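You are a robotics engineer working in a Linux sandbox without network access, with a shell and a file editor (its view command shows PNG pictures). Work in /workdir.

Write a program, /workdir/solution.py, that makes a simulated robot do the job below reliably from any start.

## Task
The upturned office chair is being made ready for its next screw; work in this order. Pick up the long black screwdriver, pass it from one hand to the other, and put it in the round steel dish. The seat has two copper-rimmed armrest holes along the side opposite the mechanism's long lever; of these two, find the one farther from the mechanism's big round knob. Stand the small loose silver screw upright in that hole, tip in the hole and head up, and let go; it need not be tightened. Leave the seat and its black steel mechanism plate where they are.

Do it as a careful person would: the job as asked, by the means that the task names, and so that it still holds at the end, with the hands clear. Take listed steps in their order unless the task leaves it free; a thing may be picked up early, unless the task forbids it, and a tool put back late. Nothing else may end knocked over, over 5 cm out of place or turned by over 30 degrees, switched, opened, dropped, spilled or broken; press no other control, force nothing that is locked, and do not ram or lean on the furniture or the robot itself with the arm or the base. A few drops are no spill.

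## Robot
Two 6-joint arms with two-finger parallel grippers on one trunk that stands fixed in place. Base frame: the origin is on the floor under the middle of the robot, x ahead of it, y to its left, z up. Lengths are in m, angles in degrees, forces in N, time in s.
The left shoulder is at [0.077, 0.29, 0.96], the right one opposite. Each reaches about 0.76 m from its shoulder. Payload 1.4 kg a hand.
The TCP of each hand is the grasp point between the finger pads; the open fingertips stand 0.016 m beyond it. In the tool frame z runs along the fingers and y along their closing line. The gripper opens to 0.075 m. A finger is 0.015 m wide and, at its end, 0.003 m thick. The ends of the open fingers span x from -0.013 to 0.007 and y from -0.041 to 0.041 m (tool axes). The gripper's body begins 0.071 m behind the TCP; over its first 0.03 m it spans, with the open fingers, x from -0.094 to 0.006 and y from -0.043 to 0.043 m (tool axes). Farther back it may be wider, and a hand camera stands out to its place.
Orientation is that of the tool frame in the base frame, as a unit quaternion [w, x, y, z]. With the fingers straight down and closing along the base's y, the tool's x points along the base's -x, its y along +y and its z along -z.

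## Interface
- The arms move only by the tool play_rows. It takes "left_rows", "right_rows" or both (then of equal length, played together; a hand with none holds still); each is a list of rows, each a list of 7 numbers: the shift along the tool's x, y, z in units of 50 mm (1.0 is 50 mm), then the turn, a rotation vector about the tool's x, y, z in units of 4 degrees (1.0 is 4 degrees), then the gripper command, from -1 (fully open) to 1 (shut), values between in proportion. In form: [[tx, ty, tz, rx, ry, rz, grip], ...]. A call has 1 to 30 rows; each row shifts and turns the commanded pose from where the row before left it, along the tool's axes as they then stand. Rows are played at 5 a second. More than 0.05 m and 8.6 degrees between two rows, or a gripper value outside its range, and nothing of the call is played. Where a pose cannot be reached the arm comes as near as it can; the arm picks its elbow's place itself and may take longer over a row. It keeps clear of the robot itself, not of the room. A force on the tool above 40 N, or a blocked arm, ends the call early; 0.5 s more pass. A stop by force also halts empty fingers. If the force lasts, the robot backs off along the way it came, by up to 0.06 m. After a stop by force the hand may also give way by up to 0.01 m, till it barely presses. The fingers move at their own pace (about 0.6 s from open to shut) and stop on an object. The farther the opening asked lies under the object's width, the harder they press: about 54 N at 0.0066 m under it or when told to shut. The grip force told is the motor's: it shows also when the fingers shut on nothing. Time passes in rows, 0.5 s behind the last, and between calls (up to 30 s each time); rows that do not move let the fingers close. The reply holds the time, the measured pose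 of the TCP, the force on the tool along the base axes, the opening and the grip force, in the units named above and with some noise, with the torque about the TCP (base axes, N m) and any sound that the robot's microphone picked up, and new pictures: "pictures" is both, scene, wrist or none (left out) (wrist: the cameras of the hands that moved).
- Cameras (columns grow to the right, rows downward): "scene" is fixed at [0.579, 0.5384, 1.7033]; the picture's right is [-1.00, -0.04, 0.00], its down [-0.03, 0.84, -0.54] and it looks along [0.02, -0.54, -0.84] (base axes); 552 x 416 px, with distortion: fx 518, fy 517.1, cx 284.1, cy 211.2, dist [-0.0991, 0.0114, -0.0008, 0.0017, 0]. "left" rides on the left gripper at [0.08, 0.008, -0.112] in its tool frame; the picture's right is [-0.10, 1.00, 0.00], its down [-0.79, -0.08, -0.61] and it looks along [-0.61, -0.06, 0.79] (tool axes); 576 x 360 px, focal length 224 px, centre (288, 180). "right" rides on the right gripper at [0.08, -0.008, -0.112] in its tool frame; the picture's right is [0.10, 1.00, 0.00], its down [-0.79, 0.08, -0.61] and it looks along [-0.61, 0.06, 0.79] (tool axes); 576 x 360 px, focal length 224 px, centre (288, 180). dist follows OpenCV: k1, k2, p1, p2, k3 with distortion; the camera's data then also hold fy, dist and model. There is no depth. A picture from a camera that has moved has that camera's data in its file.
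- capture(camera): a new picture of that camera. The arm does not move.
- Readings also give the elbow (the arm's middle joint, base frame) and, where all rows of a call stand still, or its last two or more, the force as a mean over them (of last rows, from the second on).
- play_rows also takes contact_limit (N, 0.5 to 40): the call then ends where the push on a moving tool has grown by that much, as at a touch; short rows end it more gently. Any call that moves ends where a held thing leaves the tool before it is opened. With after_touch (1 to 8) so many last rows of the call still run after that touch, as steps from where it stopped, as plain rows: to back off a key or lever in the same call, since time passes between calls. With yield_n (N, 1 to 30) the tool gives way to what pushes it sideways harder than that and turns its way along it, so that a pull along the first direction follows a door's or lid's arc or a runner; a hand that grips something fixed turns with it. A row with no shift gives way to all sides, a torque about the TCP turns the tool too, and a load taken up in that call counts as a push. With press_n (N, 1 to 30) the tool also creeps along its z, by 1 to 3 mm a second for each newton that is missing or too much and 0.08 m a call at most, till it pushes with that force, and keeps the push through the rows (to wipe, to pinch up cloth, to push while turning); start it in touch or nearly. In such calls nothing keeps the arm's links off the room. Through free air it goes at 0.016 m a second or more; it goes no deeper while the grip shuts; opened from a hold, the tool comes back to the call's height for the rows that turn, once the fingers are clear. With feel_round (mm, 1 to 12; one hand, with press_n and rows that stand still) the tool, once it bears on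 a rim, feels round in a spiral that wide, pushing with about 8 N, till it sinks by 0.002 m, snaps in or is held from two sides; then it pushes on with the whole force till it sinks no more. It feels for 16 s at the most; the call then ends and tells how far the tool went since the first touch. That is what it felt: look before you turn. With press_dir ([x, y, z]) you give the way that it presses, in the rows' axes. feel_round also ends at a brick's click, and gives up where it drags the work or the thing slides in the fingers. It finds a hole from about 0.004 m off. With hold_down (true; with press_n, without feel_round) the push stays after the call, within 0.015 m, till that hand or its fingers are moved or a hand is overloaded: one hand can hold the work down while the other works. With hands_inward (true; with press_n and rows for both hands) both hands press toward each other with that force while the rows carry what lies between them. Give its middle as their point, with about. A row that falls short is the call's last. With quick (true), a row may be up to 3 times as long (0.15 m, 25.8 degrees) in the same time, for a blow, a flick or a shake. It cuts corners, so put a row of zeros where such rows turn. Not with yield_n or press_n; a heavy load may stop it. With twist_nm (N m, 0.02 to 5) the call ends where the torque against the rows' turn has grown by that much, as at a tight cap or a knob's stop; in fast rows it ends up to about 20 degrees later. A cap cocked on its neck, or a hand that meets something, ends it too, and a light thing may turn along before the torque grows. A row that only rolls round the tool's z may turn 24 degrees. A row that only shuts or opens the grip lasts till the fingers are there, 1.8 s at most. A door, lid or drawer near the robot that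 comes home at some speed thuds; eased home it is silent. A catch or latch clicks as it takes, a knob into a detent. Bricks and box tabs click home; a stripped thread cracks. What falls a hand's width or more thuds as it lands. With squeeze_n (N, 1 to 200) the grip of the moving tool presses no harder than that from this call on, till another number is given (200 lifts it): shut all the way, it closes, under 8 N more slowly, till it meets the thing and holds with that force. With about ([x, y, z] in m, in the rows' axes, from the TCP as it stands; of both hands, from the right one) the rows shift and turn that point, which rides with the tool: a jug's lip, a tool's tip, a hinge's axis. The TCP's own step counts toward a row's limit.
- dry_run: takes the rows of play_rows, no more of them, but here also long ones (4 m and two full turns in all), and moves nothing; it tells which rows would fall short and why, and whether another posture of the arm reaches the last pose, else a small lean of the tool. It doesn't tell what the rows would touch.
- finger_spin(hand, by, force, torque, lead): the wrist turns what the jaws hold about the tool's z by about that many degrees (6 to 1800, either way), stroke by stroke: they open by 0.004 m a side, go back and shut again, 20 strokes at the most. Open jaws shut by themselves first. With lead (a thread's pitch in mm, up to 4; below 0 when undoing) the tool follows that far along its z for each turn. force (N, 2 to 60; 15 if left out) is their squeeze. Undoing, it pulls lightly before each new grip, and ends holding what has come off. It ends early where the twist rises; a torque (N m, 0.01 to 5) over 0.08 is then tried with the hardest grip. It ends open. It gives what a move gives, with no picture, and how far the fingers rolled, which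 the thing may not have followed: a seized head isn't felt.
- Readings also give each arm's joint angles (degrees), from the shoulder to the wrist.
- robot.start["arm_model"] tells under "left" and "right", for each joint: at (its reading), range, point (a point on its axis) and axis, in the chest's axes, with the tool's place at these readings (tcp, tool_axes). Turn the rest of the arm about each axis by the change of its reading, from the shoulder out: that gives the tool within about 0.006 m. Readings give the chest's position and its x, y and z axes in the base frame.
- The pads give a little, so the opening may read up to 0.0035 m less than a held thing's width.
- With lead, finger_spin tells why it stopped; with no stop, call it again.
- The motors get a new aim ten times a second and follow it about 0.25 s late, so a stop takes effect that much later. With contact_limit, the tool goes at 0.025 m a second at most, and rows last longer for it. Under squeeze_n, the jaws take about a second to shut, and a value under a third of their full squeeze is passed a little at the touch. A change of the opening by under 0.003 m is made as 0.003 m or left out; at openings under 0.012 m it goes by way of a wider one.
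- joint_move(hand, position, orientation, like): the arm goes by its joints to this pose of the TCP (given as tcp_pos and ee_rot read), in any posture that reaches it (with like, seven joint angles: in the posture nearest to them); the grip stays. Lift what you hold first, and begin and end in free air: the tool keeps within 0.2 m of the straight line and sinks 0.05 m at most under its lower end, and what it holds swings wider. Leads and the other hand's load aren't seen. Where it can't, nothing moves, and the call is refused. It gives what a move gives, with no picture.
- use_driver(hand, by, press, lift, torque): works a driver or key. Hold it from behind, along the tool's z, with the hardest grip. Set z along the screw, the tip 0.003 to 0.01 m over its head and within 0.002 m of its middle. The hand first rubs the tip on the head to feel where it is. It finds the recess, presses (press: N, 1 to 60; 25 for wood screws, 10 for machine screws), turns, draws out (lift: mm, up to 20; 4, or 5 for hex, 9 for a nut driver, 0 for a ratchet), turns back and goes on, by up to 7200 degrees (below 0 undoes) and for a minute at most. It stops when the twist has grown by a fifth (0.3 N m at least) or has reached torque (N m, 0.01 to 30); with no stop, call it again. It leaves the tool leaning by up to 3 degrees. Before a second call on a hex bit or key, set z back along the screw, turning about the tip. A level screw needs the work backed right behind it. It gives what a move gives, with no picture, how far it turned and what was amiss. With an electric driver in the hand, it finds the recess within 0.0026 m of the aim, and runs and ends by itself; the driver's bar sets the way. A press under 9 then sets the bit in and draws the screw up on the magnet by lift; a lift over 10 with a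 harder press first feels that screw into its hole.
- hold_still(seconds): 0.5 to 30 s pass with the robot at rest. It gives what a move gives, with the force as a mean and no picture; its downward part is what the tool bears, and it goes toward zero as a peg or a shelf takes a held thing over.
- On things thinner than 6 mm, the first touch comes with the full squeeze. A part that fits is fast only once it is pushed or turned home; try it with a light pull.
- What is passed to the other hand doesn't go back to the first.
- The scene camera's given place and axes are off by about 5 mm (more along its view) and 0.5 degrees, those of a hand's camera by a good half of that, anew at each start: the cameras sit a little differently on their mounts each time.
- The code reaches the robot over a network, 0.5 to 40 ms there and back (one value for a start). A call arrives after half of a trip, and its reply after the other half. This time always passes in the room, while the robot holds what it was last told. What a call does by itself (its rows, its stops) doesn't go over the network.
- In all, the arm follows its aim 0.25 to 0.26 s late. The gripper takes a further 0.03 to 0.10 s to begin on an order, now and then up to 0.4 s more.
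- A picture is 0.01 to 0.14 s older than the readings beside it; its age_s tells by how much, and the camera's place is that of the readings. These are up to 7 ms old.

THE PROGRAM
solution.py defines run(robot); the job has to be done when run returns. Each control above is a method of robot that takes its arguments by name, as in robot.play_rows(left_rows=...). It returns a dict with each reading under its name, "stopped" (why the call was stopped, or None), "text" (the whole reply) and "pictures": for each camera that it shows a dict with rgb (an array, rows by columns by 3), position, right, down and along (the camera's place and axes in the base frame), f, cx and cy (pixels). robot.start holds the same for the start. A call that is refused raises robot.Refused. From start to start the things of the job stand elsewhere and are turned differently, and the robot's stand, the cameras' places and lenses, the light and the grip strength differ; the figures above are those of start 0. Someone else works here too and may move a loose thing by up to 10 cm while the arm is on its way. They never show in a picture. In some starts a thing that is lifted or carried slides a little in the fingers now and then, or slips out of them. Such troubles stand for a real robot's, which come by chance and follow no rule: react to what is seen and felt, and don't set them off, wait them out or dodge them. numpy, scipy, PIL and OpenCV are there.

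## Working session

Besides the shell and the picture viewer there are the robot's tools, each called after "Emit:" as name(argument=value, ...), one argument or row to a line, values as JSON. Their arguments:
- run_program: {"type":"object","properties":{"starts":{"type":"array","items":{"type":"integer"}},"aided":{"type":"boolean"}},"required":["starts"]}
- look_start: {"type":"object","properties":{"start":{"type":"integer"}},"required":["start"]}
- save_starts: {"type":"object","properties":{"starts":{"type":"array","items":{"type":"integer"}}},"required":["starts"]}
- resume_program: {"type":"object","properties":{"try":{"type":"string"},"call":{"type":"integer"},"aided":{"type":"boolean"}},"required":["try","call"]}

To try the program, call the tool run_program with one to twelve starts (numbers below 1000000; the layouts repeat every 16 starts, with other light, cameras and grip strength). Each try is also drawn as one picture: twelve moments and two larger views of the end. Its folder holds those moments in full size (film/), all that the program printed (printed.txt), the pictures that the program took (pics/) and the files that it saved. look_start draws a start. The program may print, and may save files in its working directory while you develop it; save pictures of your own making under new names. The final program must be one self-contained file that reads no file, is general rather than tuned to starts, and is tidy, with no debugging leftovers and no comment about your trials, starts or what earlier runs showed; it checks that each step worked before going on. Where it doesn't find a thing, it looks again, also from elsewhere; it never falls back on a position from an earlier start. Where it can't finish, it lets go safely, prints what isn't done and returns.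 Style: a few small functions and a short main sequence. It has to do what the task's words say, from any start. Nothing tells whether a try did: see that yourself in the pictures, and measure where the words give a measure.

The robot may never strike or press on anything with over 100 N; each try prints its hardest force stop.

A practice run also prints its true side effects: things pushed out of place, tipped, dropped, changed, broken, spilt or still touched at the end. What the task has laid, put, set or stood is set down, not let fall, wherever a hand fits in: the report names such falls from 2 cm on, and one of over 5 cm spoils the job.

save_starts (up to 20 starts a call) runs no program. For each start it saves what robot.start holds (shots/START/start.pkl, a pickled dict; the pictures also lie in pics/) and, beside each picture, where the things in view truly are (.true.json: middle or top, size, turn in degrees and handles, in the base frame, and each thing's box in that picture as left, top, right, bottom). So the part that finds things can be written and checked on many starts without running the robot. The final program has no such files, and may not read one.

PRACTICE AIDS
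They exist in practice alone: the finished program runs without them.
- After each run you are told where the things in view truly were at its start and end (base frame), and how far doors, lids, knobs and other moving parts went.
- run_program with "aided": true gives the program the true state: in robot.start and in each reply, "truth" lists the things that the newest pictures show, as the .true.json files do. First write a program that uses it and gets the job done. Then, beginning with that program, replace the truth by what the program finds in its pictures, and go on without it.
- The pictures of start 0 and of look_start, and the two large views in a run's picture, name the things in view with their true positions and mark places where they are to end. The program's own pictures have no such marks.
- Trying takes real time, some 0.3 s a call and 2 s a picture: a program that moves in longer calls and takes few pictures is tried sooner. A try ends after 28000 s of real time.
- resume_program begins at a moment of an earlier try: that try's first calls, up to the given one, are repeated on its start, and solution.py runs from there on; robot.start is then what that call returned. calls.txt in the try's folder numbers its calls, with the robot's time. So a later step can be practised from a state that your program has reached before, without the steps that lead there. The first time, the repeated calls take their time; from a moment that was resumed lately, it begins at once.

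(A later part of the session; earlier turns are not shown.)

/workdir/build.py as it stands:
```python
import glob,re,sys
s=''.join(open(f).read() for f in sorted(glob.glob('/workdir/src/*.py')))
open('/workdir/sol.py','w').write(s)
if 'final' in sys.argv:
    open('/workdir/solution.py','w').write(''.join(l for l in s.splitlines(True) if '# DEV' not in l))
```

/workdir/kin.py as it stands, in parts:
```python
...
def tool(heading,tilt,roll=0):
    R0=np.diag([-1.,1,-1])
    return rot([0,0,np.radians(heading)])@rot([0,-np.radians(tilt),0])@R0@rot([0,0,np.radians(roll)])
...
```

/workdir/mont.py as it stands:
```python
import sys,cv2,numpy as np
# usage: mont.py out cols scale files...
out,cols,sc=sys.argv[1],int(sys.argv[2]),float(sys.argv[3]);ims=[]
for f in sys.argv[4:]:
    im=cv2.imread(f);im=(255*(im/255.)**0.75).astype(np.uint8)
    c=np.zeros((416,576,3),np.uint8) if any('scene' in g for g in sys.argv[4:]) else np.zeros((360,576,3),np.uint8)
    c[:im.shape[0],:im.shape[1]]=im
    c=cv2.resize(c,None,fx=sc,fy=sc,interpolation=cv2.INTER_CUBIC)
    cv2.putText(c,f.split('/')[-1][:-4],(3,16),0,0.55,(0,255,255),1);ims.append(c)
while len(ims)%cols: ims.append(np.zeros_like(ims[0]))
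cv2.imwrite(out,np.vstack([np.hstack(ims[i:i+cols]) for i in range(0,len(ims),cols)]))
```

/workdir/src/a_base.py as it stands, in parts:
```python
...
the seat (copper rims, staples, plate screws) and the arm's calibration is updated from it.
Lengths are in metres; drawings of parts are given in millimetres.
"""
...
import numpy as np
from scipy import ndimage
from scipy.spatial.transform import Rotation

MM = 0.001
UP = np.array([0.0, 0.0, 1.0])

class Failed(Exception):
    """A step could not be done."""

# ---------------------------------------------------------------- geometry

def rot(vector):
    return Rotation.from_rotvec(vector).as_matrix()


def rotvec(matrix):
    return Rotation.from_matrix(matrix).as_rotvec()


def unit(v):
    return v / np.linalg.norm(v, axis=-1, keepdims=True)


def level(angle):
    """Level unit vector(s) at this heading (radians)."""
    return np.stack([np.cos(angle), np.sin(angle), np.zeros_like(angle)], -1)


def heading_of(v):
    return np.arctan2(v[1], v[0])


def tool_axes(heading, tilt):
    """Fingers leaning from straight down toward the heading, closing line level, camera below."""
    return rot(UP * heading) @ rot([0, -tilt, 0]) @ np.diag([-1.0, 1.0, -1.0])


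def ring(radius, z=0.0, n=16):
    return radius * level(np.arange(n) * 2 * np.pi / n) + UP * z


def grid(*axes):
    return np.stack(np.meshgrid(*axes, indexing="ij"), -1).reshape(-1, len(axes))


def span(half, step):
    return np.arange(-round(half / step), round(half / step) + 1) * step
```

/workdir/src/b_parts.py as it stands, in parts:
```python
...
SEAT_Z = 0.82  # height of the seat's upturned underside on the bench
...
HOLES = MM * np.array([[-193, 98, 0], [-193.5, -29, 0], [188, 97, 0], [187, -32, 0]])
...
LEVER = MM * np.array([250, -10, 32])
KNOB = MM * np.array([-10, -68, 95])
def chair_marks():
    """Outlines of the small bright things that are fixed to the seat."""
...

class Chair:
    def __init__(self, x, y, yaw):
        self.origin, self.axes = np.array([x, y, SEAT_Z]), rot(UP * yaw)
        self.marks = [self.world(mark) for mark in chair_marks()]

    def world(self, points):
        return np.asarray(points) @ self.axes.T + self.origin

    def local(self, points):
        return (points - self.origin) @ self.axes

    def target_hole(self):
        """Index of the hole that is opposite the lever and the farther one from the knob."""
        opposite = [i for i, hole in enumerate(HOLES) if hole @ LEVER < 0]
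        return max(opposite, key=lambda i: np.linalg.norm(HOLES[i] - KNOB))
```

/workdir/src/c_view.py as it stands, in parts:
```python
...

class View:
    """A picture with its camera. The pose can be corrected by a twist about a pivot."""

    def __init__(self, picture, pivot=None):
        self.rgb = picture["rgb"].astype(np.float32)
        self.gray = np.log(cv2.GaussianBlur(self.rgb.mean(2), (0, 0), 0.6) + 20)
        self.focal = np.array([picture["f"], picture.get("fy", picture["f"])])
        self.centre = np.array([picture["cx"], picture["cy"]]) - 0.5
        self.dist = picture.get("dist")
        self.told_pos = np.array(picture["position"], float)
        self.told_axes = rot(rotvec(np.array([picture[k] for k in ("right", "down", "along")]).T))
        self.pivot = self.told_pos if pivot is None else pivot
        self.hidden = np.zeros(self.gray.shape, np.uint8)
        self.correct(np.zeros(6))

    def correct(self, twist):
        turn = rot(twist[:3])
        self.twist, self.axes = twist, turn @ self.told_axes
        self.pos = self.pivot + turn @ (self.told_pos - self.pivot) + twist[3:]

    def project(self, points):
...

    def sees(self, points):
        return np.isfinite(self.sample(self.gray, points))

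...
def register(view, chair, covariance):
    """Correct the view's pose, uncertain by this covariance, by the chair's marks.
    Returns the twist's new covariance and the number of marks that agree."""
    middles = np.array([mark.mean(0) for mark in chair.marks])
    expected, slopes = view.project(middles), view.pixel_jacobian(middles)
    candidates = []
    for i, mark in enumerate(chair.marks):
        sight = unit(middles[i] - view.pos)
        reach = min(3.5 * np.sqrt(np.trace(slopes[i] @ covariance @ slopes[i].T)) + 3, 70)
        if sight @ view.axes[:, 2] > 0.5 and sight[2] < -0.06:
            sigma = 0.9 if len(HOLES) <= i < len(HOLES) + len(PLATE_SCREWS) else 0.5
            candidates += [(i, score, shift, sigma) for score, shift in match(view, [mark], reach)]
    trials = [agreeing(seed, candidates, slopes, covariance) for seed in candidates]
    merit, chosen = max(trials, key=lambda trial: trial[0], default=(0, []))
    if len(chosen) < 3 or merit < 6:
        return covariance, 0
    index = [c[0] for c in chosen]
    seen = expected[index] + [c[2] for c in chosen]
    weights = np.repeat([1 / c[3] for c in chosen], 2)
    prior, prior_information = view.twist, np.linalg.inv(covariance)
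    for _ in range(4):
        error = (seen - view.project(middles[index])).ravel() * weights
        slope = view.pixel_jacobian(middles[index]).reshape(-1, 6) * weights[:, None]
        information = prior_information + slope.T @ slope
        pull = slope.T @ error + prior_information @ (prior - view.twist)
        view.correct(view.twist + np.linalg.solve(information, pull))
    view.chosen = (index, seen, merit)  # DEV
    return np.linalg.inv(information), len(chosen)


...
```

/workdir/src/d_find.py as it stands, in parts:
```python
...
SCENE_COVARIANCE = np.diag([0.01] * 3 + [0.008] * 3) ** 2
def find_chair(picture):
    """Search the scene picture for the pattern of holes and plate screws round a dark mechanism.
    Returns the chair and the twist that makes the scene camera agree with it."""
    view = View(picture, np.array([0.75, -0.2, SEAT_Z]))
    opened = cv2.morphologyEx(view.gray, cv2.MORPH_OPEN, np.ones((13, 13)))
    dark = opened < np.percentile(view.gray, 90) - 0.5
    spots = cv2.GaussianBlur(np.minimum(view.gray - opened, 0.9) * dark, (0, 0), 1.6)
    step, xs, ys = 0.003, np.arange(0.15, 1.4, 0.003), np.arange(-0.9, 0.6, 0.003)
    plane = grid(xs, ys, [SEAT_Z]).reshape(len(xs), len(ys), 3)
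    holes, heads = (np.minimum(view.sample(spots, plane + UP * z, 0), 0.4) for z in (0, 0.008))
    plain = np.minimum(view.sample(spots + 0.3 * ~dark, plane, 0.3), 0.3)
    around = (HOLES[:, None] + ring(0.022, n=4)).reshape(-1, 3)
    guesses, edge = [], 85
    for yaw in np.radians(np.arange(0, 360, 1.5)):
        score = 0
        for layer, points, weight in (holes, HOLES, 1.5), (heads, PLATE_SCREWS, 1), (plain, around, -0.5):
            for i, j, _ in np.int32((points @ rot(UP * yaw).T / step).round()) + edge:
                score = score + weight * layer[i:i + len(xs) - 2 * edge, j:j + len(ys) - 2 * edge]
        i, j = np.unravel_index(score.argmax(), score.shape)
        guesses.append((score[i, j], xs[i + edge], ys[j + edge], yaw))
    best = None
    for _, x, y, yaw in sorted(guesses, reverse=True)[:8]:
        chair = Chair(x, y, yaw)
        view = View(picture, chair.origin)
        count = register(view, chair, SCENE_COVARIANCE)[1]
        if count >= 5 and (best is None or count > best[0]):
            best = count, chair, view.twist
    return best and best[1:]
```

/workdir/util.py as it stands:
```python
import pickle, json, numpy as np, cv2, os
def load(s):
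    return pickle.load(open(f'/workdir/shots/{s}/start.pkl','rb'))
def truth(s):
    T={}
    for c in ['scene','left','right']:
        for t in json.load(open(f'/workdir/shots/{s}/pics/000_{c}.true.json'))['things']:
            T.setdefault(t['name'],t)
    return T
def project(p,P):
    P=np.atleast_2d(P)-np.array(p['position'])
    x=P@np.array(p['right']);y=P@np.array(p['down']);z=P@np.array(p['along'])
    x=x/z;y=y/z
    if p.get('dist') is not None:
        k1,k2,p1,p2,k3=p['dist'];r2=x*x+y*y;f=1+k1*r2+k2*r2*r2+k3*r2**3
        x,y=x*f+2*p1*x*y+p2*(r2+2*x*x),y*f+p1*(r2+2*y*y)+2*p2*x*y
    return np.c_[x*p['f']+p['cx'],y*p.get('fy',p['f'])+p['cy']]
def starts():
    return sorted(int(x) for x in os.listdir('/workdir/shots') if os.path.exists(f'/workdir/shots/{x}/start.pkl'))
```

```bash
cd /workdir; cat runs/006_start11/solution.py; head -c 5000 runs/006_start11/printed.txt; python3 -c "
from util import *
s=load(0); import pprint; pprint.pprint(s['arm_model']['right'],width=200); print({k:v for k,v in s['pictures']['right'].items() if k!='rgb'})"
```

```text
import sys; sys.path.insert(0,'/workdir')
from head import *
np.set_printoptions(precision=2,suppress=True,linewidth=220)
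def run(robot):
    LOG.append(dict(tag='start',o=robot.start))
    R=Arm(robot,'right')
    R.move([R.p[0]+0.03,R.p[1],0.90],tool(0,25))
    R.at([0.55,-0.14,0.89],50,still=1)
    q0=R.q.copy();p0=R.p.copy();R0=R.R.copy()
    def goq(qs,**k):
        R.q=qs[-1];R.play([R.k.fk(q)[:2] for q in qs],**k)
    D=np.radians([0.25,1.0,-0.8,0.5,0.3,0.35])
    rng=np.random.default_rng(0)
    for rep,(n,hold) in enumerate([(14,1),(14,1),(14,1),(12,2),(12,2),(12,2)]):
        R.move(p0+rng.normal(size=3)*0.01,R0);R.move(p0,R0);e0=R.err()
        qs=[q0+D*a*(-1)**k for k,a in enumerate(np.linspace(1.6,0.3,n)) for _ in range(hold)]+[q0]
        goq(qs);print('dither',n,hold,e0,R.err(),np.degrees(R.qm-q0))
    for gain in (0.5,0.5,1.0):
        R.move(p0+rng.normal(size=3)*0.01,R0);R.move(p0,R0);out=[]
        for i in range(9):
            out.append(((R.mp-p0)*1000).round(1).tolist());R.move(R.p-gain*(R.mp-p0),R0)
        print('integ',gain,out)
    save()
dither 14 1 [0.3 0.6 6.9] [ 0.2 -0.4 -1.7] [-0.09  0.25 -0.06 -0.01 -0.13  0.04]
dither 14 1 [-1.3 -1.5 -3.1] [-1.6 -1.1 -3.3] [-0.13  0.17  0.23  0.13 -0.19  0.05]
dither 14 1 [ 2.5  2.1 -5.2] [-1.4  0.  -2. ] [ 0.06  0.06  0.22  0.02  0.03 -0.01]
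dither 12 2 [-2.6 -0.6  4.9] [-1.5  0.  -1.1] [-0.02 -0.12  0.38 -0.15 -0.23  0.01]
dither 12 2 [-0.4  1.9  3.2] [-1.9 -0.8 -2.8] [-0.07 -0.01  0.53 -0.24 -0.17 -0.04]
dither 12 2 [-1.8 -0.6  0.6] [-2.1  0.2 -2.5] [ 0.06  0.02  0.34  0.02 -0.09  0.05]
integ 0.5 [[0.2, 3.7, -3.2], [1.2, -0.3, -3.2], [1.3, -0.1, -1.5], [1.0, 0.1, -0.4], [1.0, 0.1, -0.4], [0.0, -0.1, 0.3], [0.1, -0.3, 0.1], [-0.7, -0.4, -0.2], [-0.7, -0.4, -0.2]]
integ 0.5 [[-1.9, -2.8, -7.1], [-2.7, -0.6, -7.3], [0.0, 0.3, -2.5], [-0.4, 0.2, -2.5], [-0.2, 0.0, -1.1], [-0.2, 0.5, -0.7], [0.7, 0.7, 0.6], [0.9, 0.7, 1.9], [1.0, 0.2, 2.0]]
integ 1.0 [[-0.2, 0.4, -7.5], [-2.5, -0.7, -3.0], [0.1, 0.4, 1.6], [0.4, 0.0, 1.8], [0.5, -0.7, 1.6], [0.3, 0.9, 1.8], [1.0, 0.3, 2.0], [0.7, 0.4, 1.0], [-1.3, -0.5, -2.0]]
{'at': [-30.08, 5.29, 0.0, 92.74, 81.69, 89.9, -30.06],
 'axis': [[0.0, 0.0, 1.0], [0.5012, 0.8653, 0.0], [0.0, 0.0, 0.0], [0.5012, 0.8653, 0.0], [0.5012, 0.8653, 0.0], [-0.8653, 0.5012, -0.005], [0.0052, -0.001, -1.0]],
 'point': [[0.06, -0.3, -0.0409], [0.0773, -0.31, 0.0], [0.0773, -0.31, 0.0], [0.0984, -0.3222, 0.2629], [0.3156, -0.448, 0.2881], [0.35, -0.468, 0.2143], [0.316, -0.4482, 0.1788]],
 'range': [[-148.0, 173.0], [-88.0, 118.0], [0.0, 0.0], [2.0, 175.0], [-88.0, 88.0], [2.0, 178.0], [-118.0, 118.0]],
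 'slides': [False, False, False, False, False, False, False],
 'tcp': [0.2727, -0.4483, 0.0476],
 'tool_axes': [[-1.0, 0.0003, -0.0052], [0.0003, 1.0, -0.001], [0.0052, -0.001, -1.0]]}
{'position': array([ 0.1914, -0.4561,  1.1187]), 'right': array([-0.0973,  0.9953, -0.0011]), 'down': array([0.7829, 0.0772, 0.6174]), 'along': array([ 0.6145,  0.0592, -0.7867]), 'f': 223.5, 'cx': 288.0, 'cy': 180.0, 'age_s': 0.03}
```

```bash
cd /workdir; python3 - <<'EOF'
import re
s=open('src/a_base.py').read()
i=s.index('# ---------------------------------------------------------------- geometry')
s=s[:i]+'''# ---------------------------------------------------------------- geometry

def rot(vector):
    """Rotation matrices of rotation vectors."""
    matrices = Rotation.from_rotvec(np.reshape(vector, (-1, 3))).as_matrix()
    return matrices.reshape(np.shape(vector) + (3,))


def rotvec(matrix):
    vectors = Rotation.from_matrix(np.reshape(matrix[..., :3, :3], (-1, 3, 3))).as_rotvec()
    return vectors.reshape(matrix.shape[:-2] + (3,))


def frame(axes, origin):
    """4 x 4 poses. Like most helpers here, it takes stacks as well."""
    pose = np.zeros(np.broadcast_shapes(np.shape(axes)[:-2], np.shape(origin)[:-1]) + (4, 4))
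    pose[..., :3, :3], pose[..., :3, 3], pose[..., 3, 3] = axes, origin, 1
    return pose


def shift(vector):
    return frame(np.eye(3), vector)


def turn(vector):
    return frame(rot(vector), np.zeros(3))


def origin(pose):
    return pose[..., :3, 3]


def carry(pose, points):
    """Points given in a pose's axes, in the outer axes."""
    points = np.asarray(points)
    moved = points @ np.swapaxes(pose[..., :3, :3], -1, -2)
    return moved + (origin(pose) if points.ndim == 1 else origin(pose)[..., None, :])


def unit(v):
    return v / norm(v, axis=-1, keepdims=True)


def along(axis, amounts):
    return np.multiply.outer(amounts, axis)


def level(angle):
    """Level unit vectors at these headings."""
    return along(X, np.cos(angle)) + along(Y, np.sin(angle))


def heading_of(v):
    return np.arctan2(v[..., 1], v[..., 0])


def hand_pose(place, heading, tilt):
    """Fingers leaning from straight down toward the heading, closing line level, camera below."""
    return shift(place) @ turn(along(UP, heading)) @ turn(along(Y, np.pi - tilt))


def ring(radius, z=0.0, n=16):
    return radius * level(np.arange(n) * 2 * np.pi / n) + UP * z


def grid(*axes):
    return np.stack(np.meshgrid(*axes, indexing="ij"), -1).reshape(-1, len(axes))


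def span(half, step):
    return np.arange(-round(half / step), round(half / step) + 1) * step

'''
s=s.replace('from scipy import ndimage','from numpy.linalg import inv, norm\nfrom scipy import ndimage').replace("MM = 0.001\nUP = np.array([0.0, 0.0, 1.0])","MM, DEG = 0.001, np.pi / 180\nX, Y, UP = np.eye(3)")
s=s.replace("Lengths are in metres; drawings","Lengths are in metres and angles in radians; drawings")
open('src/a_base.py','w').write(s)

s=open('src/b_parts.py').read()
i=s.index('class Chair')
s=s[:i]+'''class Chair:
    def __init__(self, x, y, yaw):
        self.pose = frame(rot(UP * yaw), [x, y, SEAT_Z])
        self.marks = [carry(self.pose, mark) for mark in chair_marks()]

    def target_hole(self):
        """Of the holes opposite the lever, the one farther from the knob."""
        opposite = [hole for hole in HOLES if hole @ LEVER < 0]
        return carry(self.pose, max(opposite, key=lambda hole: norm(hole - KNOB)))

'''
open('src/b_parts.py','w').write(s)

s=open('src/c_view.py').read()
s=s.replace('''    def __init__(self, picture, pivot=None):''','''    def __init__(self, picture, pivot, camera=None):''')
s=s.replace('''        self.told_pos = np.array(picture["position"], float)
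        self.told_axes = rot(rotvec(np.array([picture[k] for k in ("right", "down", "along")]).T))
        self.pivot = self.told_pos if pivot is None else pivot
''','''        self.camera, self.pivot = camera_pose(picture) if camera is None else camera, pivot
''')
s=s.replace('''        turn = rot(twist[:3])
        self.twist, self.axes = twist, turn @ self.told_axes
        self.pos = self.pivot + turn @ (self.told_pos - self.pivot) + twist[3:]
''','''        pose = frame(rot(twist[:3]), self.pivot + twist[3:]) @ shift(-self.pivot) @ self.camera
        self.twist, self.axes, self.pos = twist, pose[:3, :3], origin(pose)
''')
s=s.replace('''class View:''','''def camera_pose(picture):
    axes = np.array([picture[key] for key in ("right", "down", "along")]).T
    return frame(rot(rotvec(axes)), picture["position"])


class View:''')
s=s.replace('np.linalg.inv','inv').replace('np.linalg.norm','norm')
open('src/c_view.py','w').write(s)

s=open('src/d_find.py').read()
i=s.index('    best = None')
s=s[:i]+'''    best = (4, None, None)
    for _, x, y, yaw in sorted(guesses, reverse=True)[:8]:
        for _ in range(2):
            chair = Chair(x, y, yaw)
            view = View(picture, origin(chair.pose))
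            count = register(view, chair, SCENE_COVARIANCE)[1]
            yaw -= view.twist[2]
        best = max(best, (count, chair, view.twist), key=lambda guess: guess[0])
    return best[1:]

'''
open('src/d_find.py','w').write(s)
EOF
cat > src/e_arm.py <<'EOF'

# ---------------------------------------------------------------- the room

class Room:
    """What the arms have to keep clear of: boxes in the chair's frame, and its star of legs."""

    def __init__(self, chair):
        self.chair = chair
        self.boxes = {"bench": ([-0.23, -2, -1], [2, 2, -0.07]),
                      "seat": ([-0.23, -0.258, -0.07], [0.23, 0.258, 0.002]),
                      "mechanism": ([-0.088, -0.11, 0], [0.08, 0.13, 0.03]),
                      "column": ([-0.04, -0.1, 0], [0.02, 0.05, 0.33])}

    def add(self, name, points, margin=0.0):
        local = carry(inv(self.chair.pose), points)
        self.boxes[name] = local.min(0) - margin, local.max(0) + margin

    def distance(self, points, without=()):
        local = carry(inv(self.chair.pose), points)
        radius = norm(local[..., :2] - [-0.01, 0.019], axis=-1)
        gaps = [np.stack([radius - 0.36, 0.313 + 0.2 * radius - local[..., 2], 0 * radius - 1], -1)]
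        gaps += [np.maximum(low - local, local - high)
                 for name, (low, high) in self.boxes.items() if name not in without]
        return np.min([norm(np.maximum(g, 0), axis=-1) + np.minimum(g.max(-1), 0) for g in gaps], 0)


# ---------------------------------------------------------------- the arms

JOINTS = [0, 1, 3, 4, 5, 6]  # the third of the seven readings belongs to no joint
OPEN = 0.075
HAND_BALLS = MM * np.array([  # x, y, z, radius in the tool's axes
    [-15, 0, -40, 22], [-20, 0, -75, 30], [-60, 0, -95, 36], [-44, 0, -130, 48],
    [40, 0, -112, 12], [80, 0, -112, 17]])
LINK_RADIUS = 0.042
# Spread of the calibration: six joint offsets, a shift of the stand, a twist of the tool.
CALIBRATION_SPREAD = np.r_[DEG * np.array([0.8, 0.8, 1, 2, 2, 3.5]), MM * np.array([10, 10, 3]),
                           [0.5 * DEG] * 3, [1.5 * MM] * 3]


class Linkage:
    """The arm's kinematics as its motors read them."""

    def __init__(self, model, chest):
        self.rest = np.radians(model["at"])[JOINTS]
        self.low, self.high = np.radians(model["range"])[JOINTS].T
        self.low[2] = 16 * DEG  # the elbow stays on this side of straight
        self.points = np.array(model["point"])[JOINTS] + chest
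        self.axes = unit(np.array(model["axis"])[JOINTS])
        self.tool = frame(rot(rotvec(np.array(model["tool_axes"]).T)), np.add(model["tcp"], chest))

    def forward(self, q):
        """The tool's pose, the joints' points and the Jacobian (turn, shift)."""
        links = shift(self.points) @ turn(self.axes * (q - self.rest)[..., None]) @ shift(-self.points)
        pose, points, axes = np.eye(4), [], []
        for i in range(6):
            pose = pose @ links[..., i, :, :]
            points.append(carry(pose, self.points[i]))
            axes.append(pose[..., :3, :3] @ self.axes[i])
        pose, points, axes = pose @ self.tool, np.stack(points, -2), np.stack(axes, -2)
        screws = np.concatenate([axes, np.cross(axes, origin(pose)[..., None, :] - points)], -1)
        return pose, points, np.swapaxes(screws, -1, -2)

    def inverse(self, goal, q=None):
        """Joint angles for the poses, and whether they get there."""
        if q is None:
            q = DEG * np.array([0, 45, 70, 20, 90, 0]) + along(
                np.eye(6)[0], heading_of(origin(goal) - self.points[0]))
        weights = np.array([0.2, 0.2, 0.2, 1, 1, 1])
        for _ in range(25):
            pose, _, jacobian = self.forward(q)
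            error = weights * np.concatenate([rotvec(goal @ inv(pose)), origin(goal) - origin(pose)], -1)
            if np.abs(error).max() < 1e-6:
                break
            wide = np.swapaxes(weights[:, None] * jacobian, -1, -2)
            step = np.linalg.solve(wide @ np.swapaxes(wide, -1, -2) + 2e-5 * np.eye(6), wide @ error[..., None])[..., 0]
            q = np.clip(q + step / np.maximum(1, np.abs(step).max(-1, keepdims=True) / 0.4), self.low, self.high)
        return q, norm(error, axis=-1) < 0.5 * MM


class Arm:
    """Moves one hand in the room's true coordinates, and keeps its calibration."""

    def __init__(self, robot, side, room):
        self.robot, self.side, self.room, self.other = robot, side, room, None
        self.linkage = Linkage(robot.start["arm_model"][side], robot.start["chest position"])
        self.state, self.covariance = np.zeros(15), np.diag(CALIBRATION_SPREAD ** 2)
        self.read(robot.start)
        self.aim, self.aim_q, self.seen_q = self.reading, self.q, self.q
        self.mount = inv(self.reading) @ camera_pose(robot.start["pictures"][side])
        self.opening, self.load = OPEN, np.zeros((0, 4))

    def read(self, reply):
        w, x, y, z = reply[self.side + "_ee_rot"]
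        self.reading = frame(Rotation.from_quat([x, y, z, w]).as_matrix(), reply[self.side + "_tcp_pos"])
        self.q = self.linkage.inverse(self.reading, np.radians(reply[self.side + "_joint angles"])[JOINTS])[0]
        self.width = reply[self.side + "_grip_width"]
        return reply

    def slack(self):
        return frame(rot(self.state[9:12]), self.state[12:])

    def pose(self, q=None):
        """Where the tool truly is, now or at these readings."""
        pose = self.linkage.forward((self.q if q is None else q) + self.state[:6])[0]
        return shift(self.state[6:9]) @ pose @ self.slack()

    def solve(self, goal, near=None):
        """The readings at which the tool truly has these poses, and whether it gets there."""
        goal = shift(-self.state[6:9]) @ goal @ inv(self.slack())
        q, reached = self.linkage.inverse(goal, None if near is None else near + self.state[:6])
        return q - self.state[:6], reached

    def look(self, picture=None):
        """A picture from the hand, matched with the chair; this improves the calibration."""
        if picture is None:
            picture = self.read(self.robot.capture(camera=self.side))["pictures"][self.side]
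        kept = np.r_[np.ones(9), np.full(6, 0.98 * np.exp(-norm(self.q - self.seen_q) / 0.8))]
        self.state, self.seen_q = kept * self.state, self.q
        self.covariance = np.outer(kept, kept) * self.covariance + np.diag((1 - kept ** 2) * CALIBRATION_SPREAD ** 2)
        pose = self.pose()
        slope = np.hstack([self.linkage.forward(self.q + self.state[:6])[2], np.eye(6)[:, 3:],
                           np.kron(np.eye(2), pose[:3, :3])])
        view = View(picture, origin(pose), pose @ self.mount)
        view.hide(self.fingers())
        before = slope @ self.covariance @ slope.T
        after, view.marks_seen = register(view, self.room.chair, before)
        gain = self.covariance @ slope.T @ inv(before)
        self.state = self.state + gain @ view.twist
        self.covariance = self.covariance - gain @ (before - after) @ gain.T
        view.after = after  # DEV
        return view

    def fingers(self):
        """Rough outlines of the two fingers, in the room."""
        outline = MM * np.array([[-8, 0, 17], [7, 0, 17], [11, 0, -20], [11, 0, -70], [-45, 0, -70], [-30, 0, -20]])
        thickness = 0.004 + 0.25 * (0.017 - outline[:, 2])
        return [carry(self.pose(), np.r_[outline + side * Y * (self.width / 2 - MM),
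                                         outline + side * along(Y, self.width / 2 + thickness)])
                for side in (-1, 1)]

    def balls(self, q):
        """The arm, the hand and its load as balls: centres and radii."""
        pose, joints = self.pose(q), self.linkage.forward(q + self.state[:6])[1] + self.state[6:9]
        hand = np.r_[HAND_BALLS, self.load]
        links = np.array([[1, 0], [0.67, 0.33], [0.33, 0.67], [0, 1]]) @ joints[..., 2:4, :]
        wrist = carry(pose, MM * np.array([[-44, 0, -175]]))
        return (np.concatenate([carry(pose, hand[:, :3]), wrist, links], -2),
                np.r_[hand[:, 3], [LINK_RADIUS] * 5])

    def clearance(self, q, without=(), other_q=None):
        """Least distance of all but the fingertips from the room and from the other arm."""
        centres, radii = self.balls(q)
        others, other_radii = self.other.balls(self.other.q if other_q is None else other_q)
        apart = norm(centres[..., None, :] - others[..., None, :, :], axis=-1) - other_radii
        return (np.minimum(self.room.distance(centres, without), apart.min(-1)) - radii).min(-1)

    def play(self, path, **options):
        """Command these joint angles, one set a row."""
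        rows = []
        for pose in self.linkage.forward(np.array(path))[0]:
            step, self.aim = inv(self.aim) @ pose, pose
            rows.append([*origin(step) / 0.05, *rotvec(step) / (4 * DEG), 1 - 2 * self.opening / OPEN])
        self.aim_q = path[-1]
        for first in range(0, len(rows), 30):
            reply = self.read(self.robot.play_rows(
                **{self.side + "_rows": np.array(rows[first:first + 30]).tolist()}, **options))
            if reply["stopped"]:
                self.aim, self.aim_q = self.reading, self.q
                break
        return reply

    def sweep(self, corners, pace=1.0, **options):
        """Go through joint-space corners, starting and ending gently."""
        fine = np.concatenate([np.linspace(a, b, 40) for a, b in zip([self.aim_q, *corners], corners)])
        poses = self.linkage.forward(fine)[0]
        steps = inv(poses[:-1]) @ poses[1:]
        effort = np.maximum(norm(origin(steps), axis=-1) / 0.025, norm(rotvec(steps), axis=-1) / (5.2 * DEG))
        done = np.r_[0, np.cumsum(effort + 1e-9)]
        ease = 0.5 - 0.5 * np.cos(np.linspace(0, np.pi, int(done[-1] / pace) + 3)[1:])
        path = np.stack([np.interp(ease * done[-1], done, joint) for joint in fine.T], -1)
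        return self.play([*path, path[-1]], **options)

    def travel(self, goal):
        """Go to a pose through free air, by a detour if the direct way is not clear."""
        end, reached = self.solve(goal)
        if not reached:
            raise Failed(f"the {self.side} hand cannot reach where it has to go")
        random = np.random.default_rng(0)
        spread = random.uniform(0, 0.5, (400, 1)) * random.normal(size=(400, 6))
        vias = self.q + random.uniform(0.1, 0.9, (400, 1)) * (end - self.q) + spread * (np.arange(400) > 0)[:, None]
        vias = np.clip(vias, self.linkage.low + 0.05, self.linkage.high - 0.05)
        paths = np.concatenate([np.linspace(self.q, vias, 14), np.linspace(vias, end, 14)])
        tips = carry(self.pose(paths), [[0, side * self.width / 2, 0.012] for side in (-1, 1)])
        room = np.minimum(self.clearance(paths), self.room.distance(tips).min(-1) - 0.015)
        steps = norm(np.diff(paths, axis=0), axis=-1)
        cost = (steps * (1 + (np.maximum(0.03 - room[1:], 0) / 0.008) ** 2)).sum(0)
        self.least = room[:, cost.argmin()].round(3)  # DEV
        return self.sweep([vias[cost.argmin()], end])

EOF
python3 - <<'EOF'
s=open('/workdir/src/c_view.py').read()
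s=s.replace('''    def sees(self, points):''','''    def hide(self, parts):
        """Mark what these convex parts cover as not to be used."""
        for part in parts:
            pixels = np.clip(self.project(part), -3000, 3000)
            cv2.fillConvexPoly(self.hidden, cv2.convexHull(np.int32(pixels.round())), 1)

    def sees(self, points):''')
open('/workdir/src/c_view.py','w').write(s)
EOF
python3 build.py
cat > t_reg.py <<'EOF'
import pickle,time,sys
from sol import *
from util import truth
np.set_printoptions(precision=2,suppress=True,linewidth=200)
class Fake: pass
for run in sys.argv[1:]:
    L=pickle.load(open(f'runs/{run}/log.pkl','rb'))
    r=Fake(); r.start=L[0]['o']
    t=time.time(); chair,tw=find_chair(r.start['pictures']['scene']); print('chair',origin(chair.pose)*1000,rotvec(chair.pose)/DEG,tw[:3]/DEG,tw[3:]/MM,time.time()-t)
    room=Room(chair); A={h:Arm(r,h,room) for h in ('left','right')}
    ims=[]
    for i,e in enumerate(L[1:]):
        o=e['o']; h=e['h']
        if h not in o.get('pictures',{}): continue
        a=A[h]; a.read(o); p0=a.pose(); t=time.time()
        v=a.look(o['pictures'][h]); p1=a.pose()
        res=0
        if v.marks_seen:
            idx,seen,merit=v.chosen; mid=np.array([chair.marks[k].mean(0) for k in idx]); res=np.sqrt(((v.project(mid)-seen)**2).mean())
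        print(i,h,'n',v.marks_seen,'rms %.2f'%res,'d',(origin(p1)-origin(p0))/MM,rotvec(p1@inv(p0))/DEG,'sd',np.sqrt(np.diag(v.after))[3:]/MM,'t %.2f'%(time.time()-t))
    for a in A.values(): print(a.state[:6]/DEG,a.state[6:9]/MM,a.state[9:12]/DEG,a.state[12:]/MM)
EOF
python3 t_reg.py 003_start4 003_start11
```

```text
chair [ 735. -144.  820.] [ 0.  0. -0.] [0.61 0.41 0.  ] [ -3.89  -9.6  -10.69] 0.7864973545074463
2 right n 7 rms 0.32 d [ -4.51 -13.77  -3.22] [ 1.95  1.16 -1.44] sd [0.71 0.86 0.73] t 0.05
3 right n 10 rms 0.52 d [-2.87  2.96  1.02] [-0.15 -0.38 -0.4 ] sd [0.56 0.32 0.57] t 0.02
4 right n 9 rms 0.47 d [-0.02 -3.62 -0.05] [0.36 0.1  0.24] sd [0.42 0.33 0.49] t 0.02
5 right n 5 rms 0.31 d [-0.11 -5.86 -1.06] [-0.16 -0.22  0.33] sd [0.39 0.46 1.18] t 0.01
6 right n 7 rms 0.45 d [-0.05 -0.02  1.36] [ 0.02  0.27 -0.08] sd [0.3  0.41 0.84] t 0.02
7 right n 7 rms 0.58 d [-0.83  1.17 -4.76] [ 0.42 -0.04 -0.13] sd [0.51 0.22 0.49] t 0.02
8 right n 8 rms 0.61 d [-4.    1.08  0.09] [-1.09 -0.15 -0.46] sd [0.31 0.37 0.59] t 0.02
9 right n 7 rms 0.46 d [-0.01 -3.79  0.09] [ 0.15 -0.27  0.25] sd [0.26 0.48 0.75] t 0.02
10 right n 8 rms 0.64 d [ 1.4   1.96 -1.48] [ 0.17 -0.37 -0.08] sd [0.34 0.44 0.51] t 0.02
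11 right n 5 rms 0.48 d [ 3.47 -2.92 -0.49] [0.08 0.05 0.09] sd [0.51 0.66 0.53] t 0.01
12 right n 4 rms 0.72 d [-2.17  1.34  1.99] [-0.21  0.28  0.32] sd [0.65 0.31 0.36] t 0.01
13 right n 6 rms 0.62 d [ 1.63 -2.33 -1.34] [-0.07 -0.65 -0.04] sd [0.36 0.3  0.26] t 0.02
14 right n 8 rms 0.56 d [0.61 2.22 0.3 ] [0.06 0.25 0.07] sd [0.63 0.53 0.53] t 0.02
16 left n 6 rms 0.32 d [ -7.42 -18.1    1.54] [ 4.36 -2.01 -2.9 ] sd [1.38 0.88 1.2 ] t 0.07
17 left n 14 rms 0.56 d [ 1.71  2.01 -1.2 ] [ 0.2   0.18 -0.48] sd [0.34 0.28 0.34] t 0.04
18 left n 14 rms 0.75 d [-1.95 -1.14  1.9 ] [-0.13 -0.03 -0.21] sd [0.3  0.34 0.32] t 0.03
19 left n 14 rms 0.61 d [ 0.1   3.58 -0.2 ] [-0.3   0.05  0.34] sd [0.26 0.31 0.29] t 0.03
20 left n 6 rms 0.52 d [ 2.09  0.3  -2.85] [ 0.92  0.54 -0.26] sd [0.6  0.52 0.46] t 0.02
21 left n 10 rms 0.44 d [-2.06 -3.79 -3.98] [-0.9  -0.11 -0.4 ] sd [0.47 0.49 0.59] t 0.02
22 left n 10 rms 0.56 d [3.12 0.56 2.17] [ 0.33 -0.42  0.36] sd [0.51 0.38 0.56] t 0.02
23 left n 5 rms 0.40 d [-0.66  1.74  1.5 ] [-0.23  0.49 -0.44] sd [0.76 0.92 0.87] t 0.02
24 left n 0 rms 0.00 d [-0.35  0.61 -0.68] [-0.01  0.1   0.11] sd [1.39 1.33 1.31] t 0.01
[ 0.31 -0.14 -0.08  0.45  1.65 -5.04] [ -7.93 -22.95  -0.65] [ 0.15 -0.23  0.18] [-1.8  -1.07 -0.28]
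[-0.8   0.26  0.43 -0.51 -1.22  1.86] [ -7.1  -12.69  -0.43] [-0.42 -0.01 -0.23] [-0.89 -0.27  1.7 ]
chair [ 744. -225.  820.] [0.   0.   0.21] [ 0.4   0.08 -0.07] [1.79 4.01 1.76] 0.8738815784454346
2 right n 8 rms 0.41 d [ 7.63  5.92 -5.05] [-3.92 -0.61  3.76] sd [0.71 0.88 0.71] t 0.07
3 right n 10 rms 0.72 d [-2.76  2.08  1.12] [-0.17 -0.47 -0.1 ] sd [0.47 0.31 0.48] t 0.02
4 right n 8 rms 0.85 d [ 1.73 -2.89 -0.18] [0.44 0.36 0.43] sd [0.39 0.39 0.47] t 0.01
5 right n 4 rms 0.26 d [-0.48 -5.2   0.08] [-0.62 -0.25 -0.07] sd [0.41 0.45 1.18] t 0.01
6 right n 7 rms 0.52 d [0.36 0.83 1.59] [ 0.22  0.29 -0.04] sd [0.31 0.39 0.79] t 0.02
7 right n 10 rms 0.61 d [-1.67  0.49 -4.05] [ 0.09 -0.27 -0.49] sd [0.36 0.21 0.33] t 0.02
8 right n 8 rms 0.70 d [-2.89  0.2  -2.22] [-0.41  0.02 -0.2 ] sd [0.29 0.37 0.45] t 0.02
9 right n 7 rms 0.42 d [ 1.04 -3.32  2.69] [-0.24 -0.03  0.56] sd [0.27 0.48 0.7 ] t 0.02
10 right n 7 rms 0.64 d [ 1.56  1.11 -1.02] [ 0.6  -0.16 -0.43] sd [0.4  0.65 0.74] t 0.02
11 right n 5 rms 0.38 d [ 3.53 -1.45  0.94] [-0.13 -0.12  0.26] sd [0.53 0.67 0.55] t 0.01
12 right n 5 rms 0.86 d [-1.79  2.21  1.17] [-0.63  0.39 -0.12] sd [0.42 0.19 0.26] t 0.02
13 right n 7 rms 0.60 d [ 0.39 -0.99 -0.6 ] [-0.38 -0.68 -0.43] sd [0.29 0.31 0.25] t 0.02
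14 right n 10 rms 0.78 d [ 0.5   2.05 -0.97] [0.56 0.01 0.68] sd [0.57 0.54 0.52] t 0.03
16 left n 4 rms 0.12 d [-1.87 -1.45  3.74] [-1.87 -0.3   1.56] sd [2.13 1.91 1.83] t 0.06
17 left n 12 rms 0.46 d [-0.29  1.21 -1.01] [ 0.12 -0.19 -1.18] sd [0.39 0.31 0.39] t 0.03
18 left n 14 rms 0.50 d [-0.83  1.34  2.38] [-0.05 -0.13  0.01] sd [0.31 0.35 0.32] t 0.03
19 left n 12 rms 0.72 d [ 0.89  1.29 -0.57] [ 0.24 -0.12  0.71] sd [0.29 0.33 0.32] t 0.02
20 left n 6 rms 0.77 d [ 0.76  0.91 -4.14] [ 0.14  0.23 -0.45] sd [0.57 0.4  0.4 ] t 0.02
21 left n 12 rms 0.63 d [-4.17 -4.87  1.75] [-0.36 -0.14 -0.02] sd [0.43 0.48 0.53] t 0.02
22 left n 8 rms 0.56 d [-1.09 -0.66 -2.97] [-0.34 -0.54 -0.25] sd [0.69 0.49 0.71] t 0.02
23 left n 6 rms 0.46 d [ 0.27 -0.57  4.59] [-0.45 -0.31  0.05] sd [0.95 1.01 0.91] t 0.01
24 left n 3 rms 0.50 d [0.27 0.78 0.59] [ 0.08 -0.1   0.  ] sd [1.25 1.15 0.91] t 0.01
[-0.51  0.12 -0.2  -1.5  -1.12  0.99] [-8.41  3.51  0.72] [ 0.39 -0.6  -0.06] [-3.28  0.34 -1.79]
[-0.01  0.34  0.49 -1.04  1.2  -5.23] [ 2.94 12.68 -2.42] [-0.16 -0.38 -0.19] [-1.09  1.89  1.96]
```

```bash
cd /workdir; python3 mont.py viz/m.png 3 0.85 runs/003_start4/pics/0{03,07,15}_right.png runs/003_start4/pics/0{23,25,29}_left.png runs/003_start11/pics/0{05,12,17}_right.png; cat t_fing.py | head -50
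```

```text
from lm import *
from scipy.optimize import minimize
# mean fingertip pixel over starts, by ECC alignment to one clean picture
V=views('003_start11')
out=[]
for h,ref in [('right',V[9]),('left',V[21])]:
    g0=np.log(ref['p']['rgb'].astype(np.float32).mean(2)+20)
    tips={'right':[(226,152),(343,162)],'left':[(226,160),(345,150)]}[h]
    sh=[]
    for s in starts():
        g=np.log(load(s)['pictures'][h]['rgb'].astype(np.float32).mean(2)+20);r=[]
        for u,v in tips:
            t=g0[v-6:v+20,u-12:u+14];m=cv2.matchTemplate(g[v-21:v+35,u-27:u+29],t,cv2.TM_CCOEFF_NORMED)
            m=cv2.resize(m,None,fx=8,fy=8,interpolation=cv2.INTER_CUBIC);y,x=np.unravel_index(m.argmax(),m.shape);r+=[(x+.5)/8-.5-15,(y+.5)/8-.5-15,m.max()]
        sh.append(r)
    sh=np.array(sh);ok=(sh[:,2]>0.8)&(sh[:,5]>0.8);mu=sh[ok].mean(0);print(h,ok.sum(),mu.round(2),sh[ok].std(0).round(2))
    o=ref['o'];R=quat2R(o[h+'_ee_rot']);t=R.T@(ref['p']['position']-np.array(o[h+'_tcp_pos']));Rc=R.T@camR(ref['p']);print(t.round(4),Rc.round(4).tolist())
    for k,sg in enumerate([-1,1]):
        # pad plane picture: x right, z up
        xs=np.arange(-0.04,0.02,0.00015);zs=np.arange(0.025,-0.05,-0.00015);X,Z=np.meshgrid(xs,zs)
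        uv=(proj(Rc,t,np.c_[X.ravel(),np.full(X.size,sg*0.0375),Z.ravel()])-mu[3*k:3*k+2]).astype(np.float32)
        im=cv2.remap((255*(ref['p']['rgb']/255.)**0.6).astype(np.uint8),uv[:,0].reshape(X.shape),uv[:,1].reshape(X.shape),cv2.INTER_CUBIC)
        for x in np.arange(-0.04,0.02,0.01): cv2.line(im,(int((x+0.04)/0.00015),0),(int((x+0.04)/0.00015),500),(255,0,0) if abs(x)<1e-6 else (0,160,255),1)
        for z in np.arange(-0.04,0.025,0.01): cv2.line(im,(0,int((0.025-z)/0.00015)),(400,int((0.025-z)/0.00015)),(255,0,0) if abs(z)<1e-6 else (0,160,255),1)
        out.append(im)
        g=cv2.resize(g0[tips[k][1]-10:tips[k][1]+40,tips[k][0]-35:tips[k][0]+35],None,fx=8,fy=8,interpolation=cv2.INTER_CUBIC)
        m=(g<np.log((np.exp(g.min())+np.exp(g[:40].mean()))/2+5)).astype(np.uint8)
        c=max(cv2.findContours(m,cv2.RETR_EXTERNAL,cv2.CHAIN_APPROX_NONE)[0],key=cv2.contourArea)
        po=(cv2.approxPolyDP(c,3,True)[:,0]+0.5)/8-0.5+[tips[k][0]-35,tips[k][1]-10]+mu[3*k:3*k+2]
        D=np.c_[(po-[287.5,179.5])/223.5,np.ones(len(po))]@Rc.T
        P=t+D*((-0.002-t[0])/D[:,:1]);print(' ',sg,(P[:,1:]*1000).round(1).tolist())
cv2.imwrite('viz/a.png',np.hstack(out)[:,:,::-1])
```

View /workdir/viz/m.png

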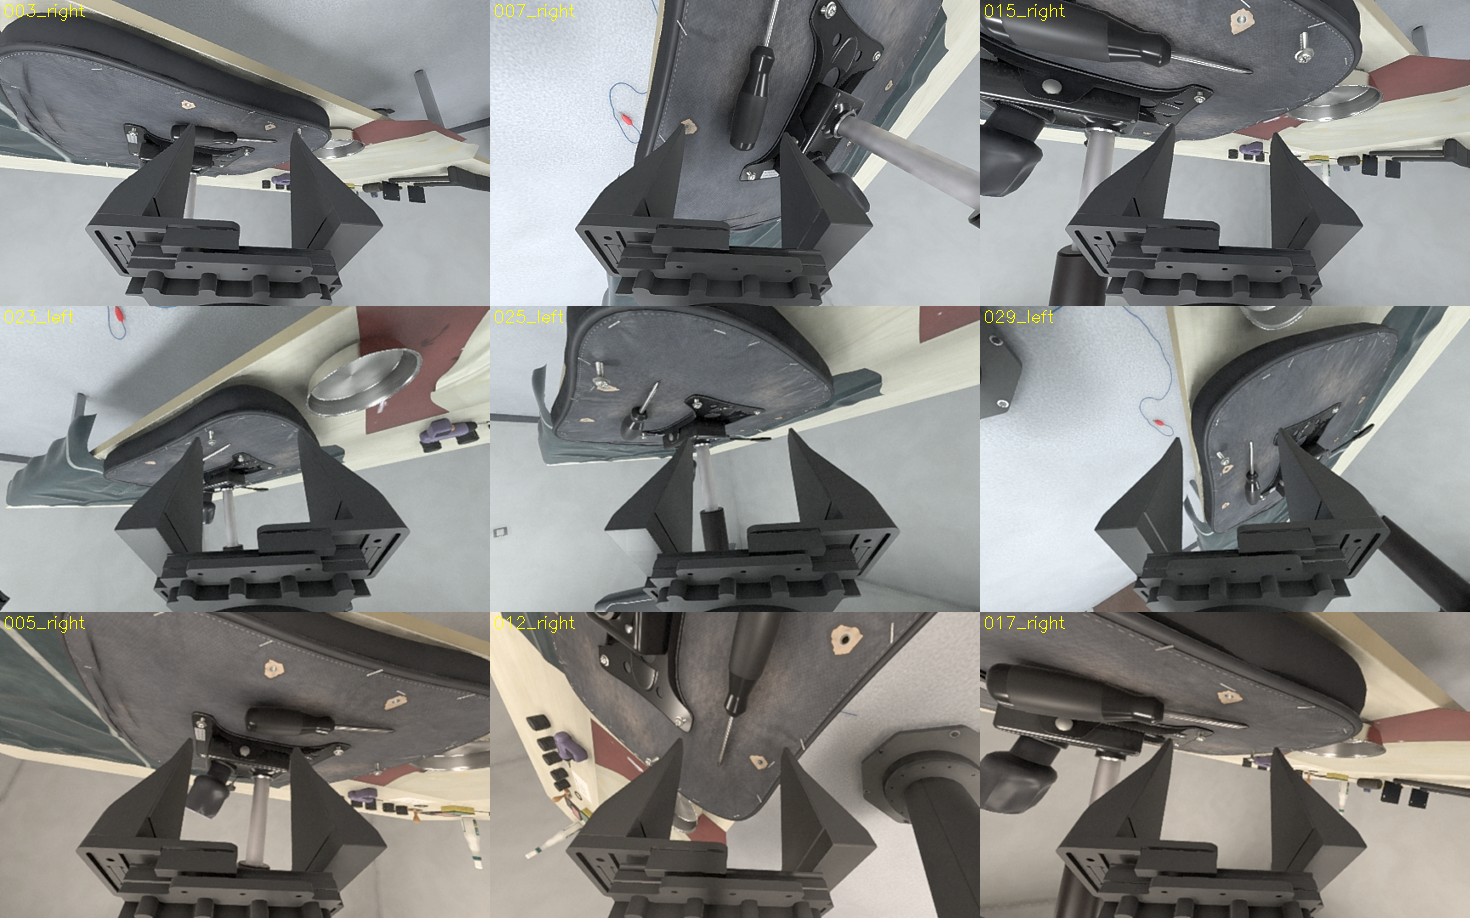

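```bash
cd /workdir; cat > dev.py <<'EOF'
import pickle, numpy as np
np.set_printoptions(precision=1,suppress=True,linewidth=220)
class Rec:
    """logging proxy"""
    def __init__(s,robot): s._r=robot; s.start=robot.start; s.Refused=robot.Refused; s.log=[('start',{},robot.start)]; s.notes=[]
    def __getattr__(s,n):
        f=getattr(s._r,n)
        def call(**k):
            o=f(**k); s.log.append((n,k,o)); s.last=o
            if o.get('stopped'): print('STOP call',len(s.log)-1,n,o['stopped'])
            return o
        return call
    def save(s): pickle.dump((s.log,s.notes),open('log.pkl','wb'))
EOF
cat > solution.py <<'EOF'
import sys; sys.path.insert(0,'/workdir')
from sol import *
from dev import Rec
def run(robot):
    robot=Rec(robot)
    try: main(robot)
    finally: robot.save()
def main(robot):
    chair,tw=find_chair(robot.start['pictures']['scene']); room=Room(chair)
    L,R=Arm(robot,'left',room),Arm(robot,'right',room); L.other,R.other=R,L
    for a,s in ((R,-1),(L,1)):
        a.travel(hand_pose([0.43,s*0.45,0.93],s*25*DEG,70*DEG)); print(a.side,'least',a.least.min(),robot.last['t'])
        for w in (0.075,0.04,0.018,0.0,0.075):
            a.opening=w; a.play([a.aim_q]*4,pictures='wrist' if w<0.07 else 'none')
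            if w>0.07: a.look()
    a=R
    c=origin(chair.pose)
    def at(rel,tilt): 
        p=c+rel; return hand_pose(p,heading_of(p-a.linkage.points[0]),tilt*DEG)
    a.travel(at(np.array([-0.2,0.09,0.08]),45)); print('least',a.least.min(),a.look().marks_seen)
    e=lambda:((a.q-a.aim_q)/DEG).round(2).tolist()
    print('creep',e())
    for s in (1,2,5,15):
        a.read(robot.hold_still(seconds=s)); print(s,e())
    for j,amp in enumerate([0.1,0.3,0.3,0.3,0.2,0.2]):
        q0=a.aim_q.copy(); m0=a.q.copy(); out=[]
        for k in [1,2,3,4,5,4,3,2,1,0,-1,-2,-3,-4,-5,-4,-3,-2,-1,0]:
            a.play([q0+np.eye(6)[j]*k*amp*DEG]); out.append(round((a.q[j]-q0[j])/DEG,2))
        print('J',j+1,amp,[float(x) for x in out])
EOF
```

```text
(no output)
```

Emit:
run_program(
  starts=[2,13],
  aided=true,
)

```text
start 2: the program crashed; ended at 6 s after 3 calls; force stops 0; side effects: none; picture: runs/007_start2/film.png
truly, at the start (base frame, m): black screwdriver middle [0.651, -0.23, 0.831], turned -84.0 degrees; screw dish middle [0.726, 0.078, 0.772], turned 82.0 degrees; loose screw middle [0.679, -0.084, 0.83], turned -67.0 degrees; chair seat middle [0.793, -0.28, 0.788], turned -90.0 degrees; chair mechanism middle [0.786, -0.269, 0.84], turned -90.0 degrees; castor socket middle [0.438, -0.216, 1.229], turned to -0.0 degrees (shut 0.0, open 360.0)
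truly, at the end (base frame, m): black screwdriver middle [0.651, -0.23, 0.831], turned -84.0 degrees; screw dish middle [0.726, 0.078, 0.772], turned 82.0 degrees; loose screw middle [0.679, -0.084, 0.83], turned -67.0 degrees; chair seat middle [0.793, -0.28, 0.788], turned -90.0 degrees; chair mechanism middle [0.786, -0.269, 0.84], turned -90.0 degrees; leverless-side knob-end plate screw middle [0.711, -0.374, 0.824], turned 90.0 degrees; tilt tension knob middle [0.783, -0.347, 0.912], turned to 720.0 degrees (shut 0.0, open 1800.0); castor socket middle [0.438, -0.216, 1.229], turned to -0.0 degrees (shut 0.0, open 360.0); tilt housing middle [0.785, -0.288, 0.877], turned to -0.0 degrees (shut 0.0, open 12.0); leverless-side knobless-end plate screw middle [0.711, -0.164, 0.824], turned 90.0 degrees; gas lift middle [0.783, -0.261, 1.113], slid to 0.07 (shut 0.0, open 0.1); tilt lock middle [0.836, -0.262, 0.852], slid to 0.0 (shut 0.0, open 0.012)
truly, parts that move: castor socket turns from 0 (shut) to 360 (open) degrees: -0 at the start, -0 to -0 on the way, -0 at the end; tilt tension knob turns from 0 (shut) to 1800 (open) degrees: 720 at the start, 720 to 720 on the way, 720 at the end; tilt housing turns from 0 (shut) to 12 (open) degrees: -0 at the start, -0 to -0 on the way, -0 at the end; gas lift slides from 0 (shut) to 100 (open) mm: 70 at the start, 70 to 70 on the way, 70 at the end; tilt lock slides from 0 (shut) to 12 (open) mm: 0 at the start, 0 to 0 on the way, 0 at the end
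right least 0.128 5.0
Traceback (most recent call last):
  File "solution.py", line 6, in run
    try: main(robot)
         ~~~~^^^^^^^
  File "solution.py", line 15, in main
    if w>0.07: a.look()
               ~~~~~~^^
  File "/workdir/sol.py", line 457, in look
    picture = self.read(self.robot.capture(camera=self.side))["pictures"][self.side]
              ~~~~~~~~~^^^^^^^^^^^^^^^^^^^^^^^^^^^^^^^^^^^^^^
  File "/workdir/sol.py", line 434, in read
    w, x, y, z = reply[self.side + "_ee_rot"]
                 ~~~~~^^^^^^^^^^^^^^^^^^^^^^^
KeyError: 'right_ee_rot'

start 13: the program crashed; ended at 6 s after 3 calls; force stops 0; side effects: none; picture: runs/007_start13/film.png
truly, at the start (base frame, m): black screwdriver middle [0.701, -0.08, 0.831], turned -84.0 degrees; screw dish middle [0.82, 0.237, 0.772], turned 103.0 degrees; loose screw middle [0.626, -0.073, 0.83], turned -64.0 degrees; chair seat middle [0.843, -0.13, 0.788], turned -90.0 degrees; chair mechanism middle [0.836, -0.119, 0.84], turned -90.0 degrees; castor socket middle [0.488, -0.066, 1.229], turned to -0.0 degrees (shut 0.0, open 360.0)
truly, at the end (base frame, m): black screwdriver middle [0.701, -0.08, 0.831], turned -84.0 degrees; screw dish middle [0.82, 0.237, 0.772], turned 103.0 degrees; loose screw middle [0.626, -0.073, 0.83], turned -64.0 degrees; chair seat middle [0.843, -0.13, 0.788], turned -90.0 degrees; chair mechanism middle [0.836, -0.119, 0.84], turned -90.0 degrees; castor socket middle [0.488, -0.066, 1.229], turned to -0.0 degrees (shut 0.0, open 360.0); leverless-side knob-end plate screw middle [0.761, -0.224, 0.824], turned 90.0 degrees
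truly, parts that move: castor socket turns from 0 (shut) to 360 (open) degrees: -0 at the start, -0 to -0 on the way, -0 at the end
right least 0.167 5.1
Traceback (most recent call last):
  File "solution.py", line 6, in run
    try: main(robot)
         ~~~~^^^^^^^
  File "solution.py", line 15, in main
    if w>0.07: a.look()
               ~~~~~~^^
  File "/workdir/sol.py", line 457, in look
    picture = self.read(self.robot.capture(camera=self.side))["pictures"][self.side]
              ~~~~~~~~~^^^^^^^^^^^^^^^^^^^^^^^^^^^^^^^^^^^^^^
  File "/workdir/sol.py", line 434, in read
    w, x, y, z = reply[self.side + "_ee_rot"]
                 ~~~~~^^^^^^^^^^^^^^^^^^^^^^^
KeyError: 'right_ee_rot'
```

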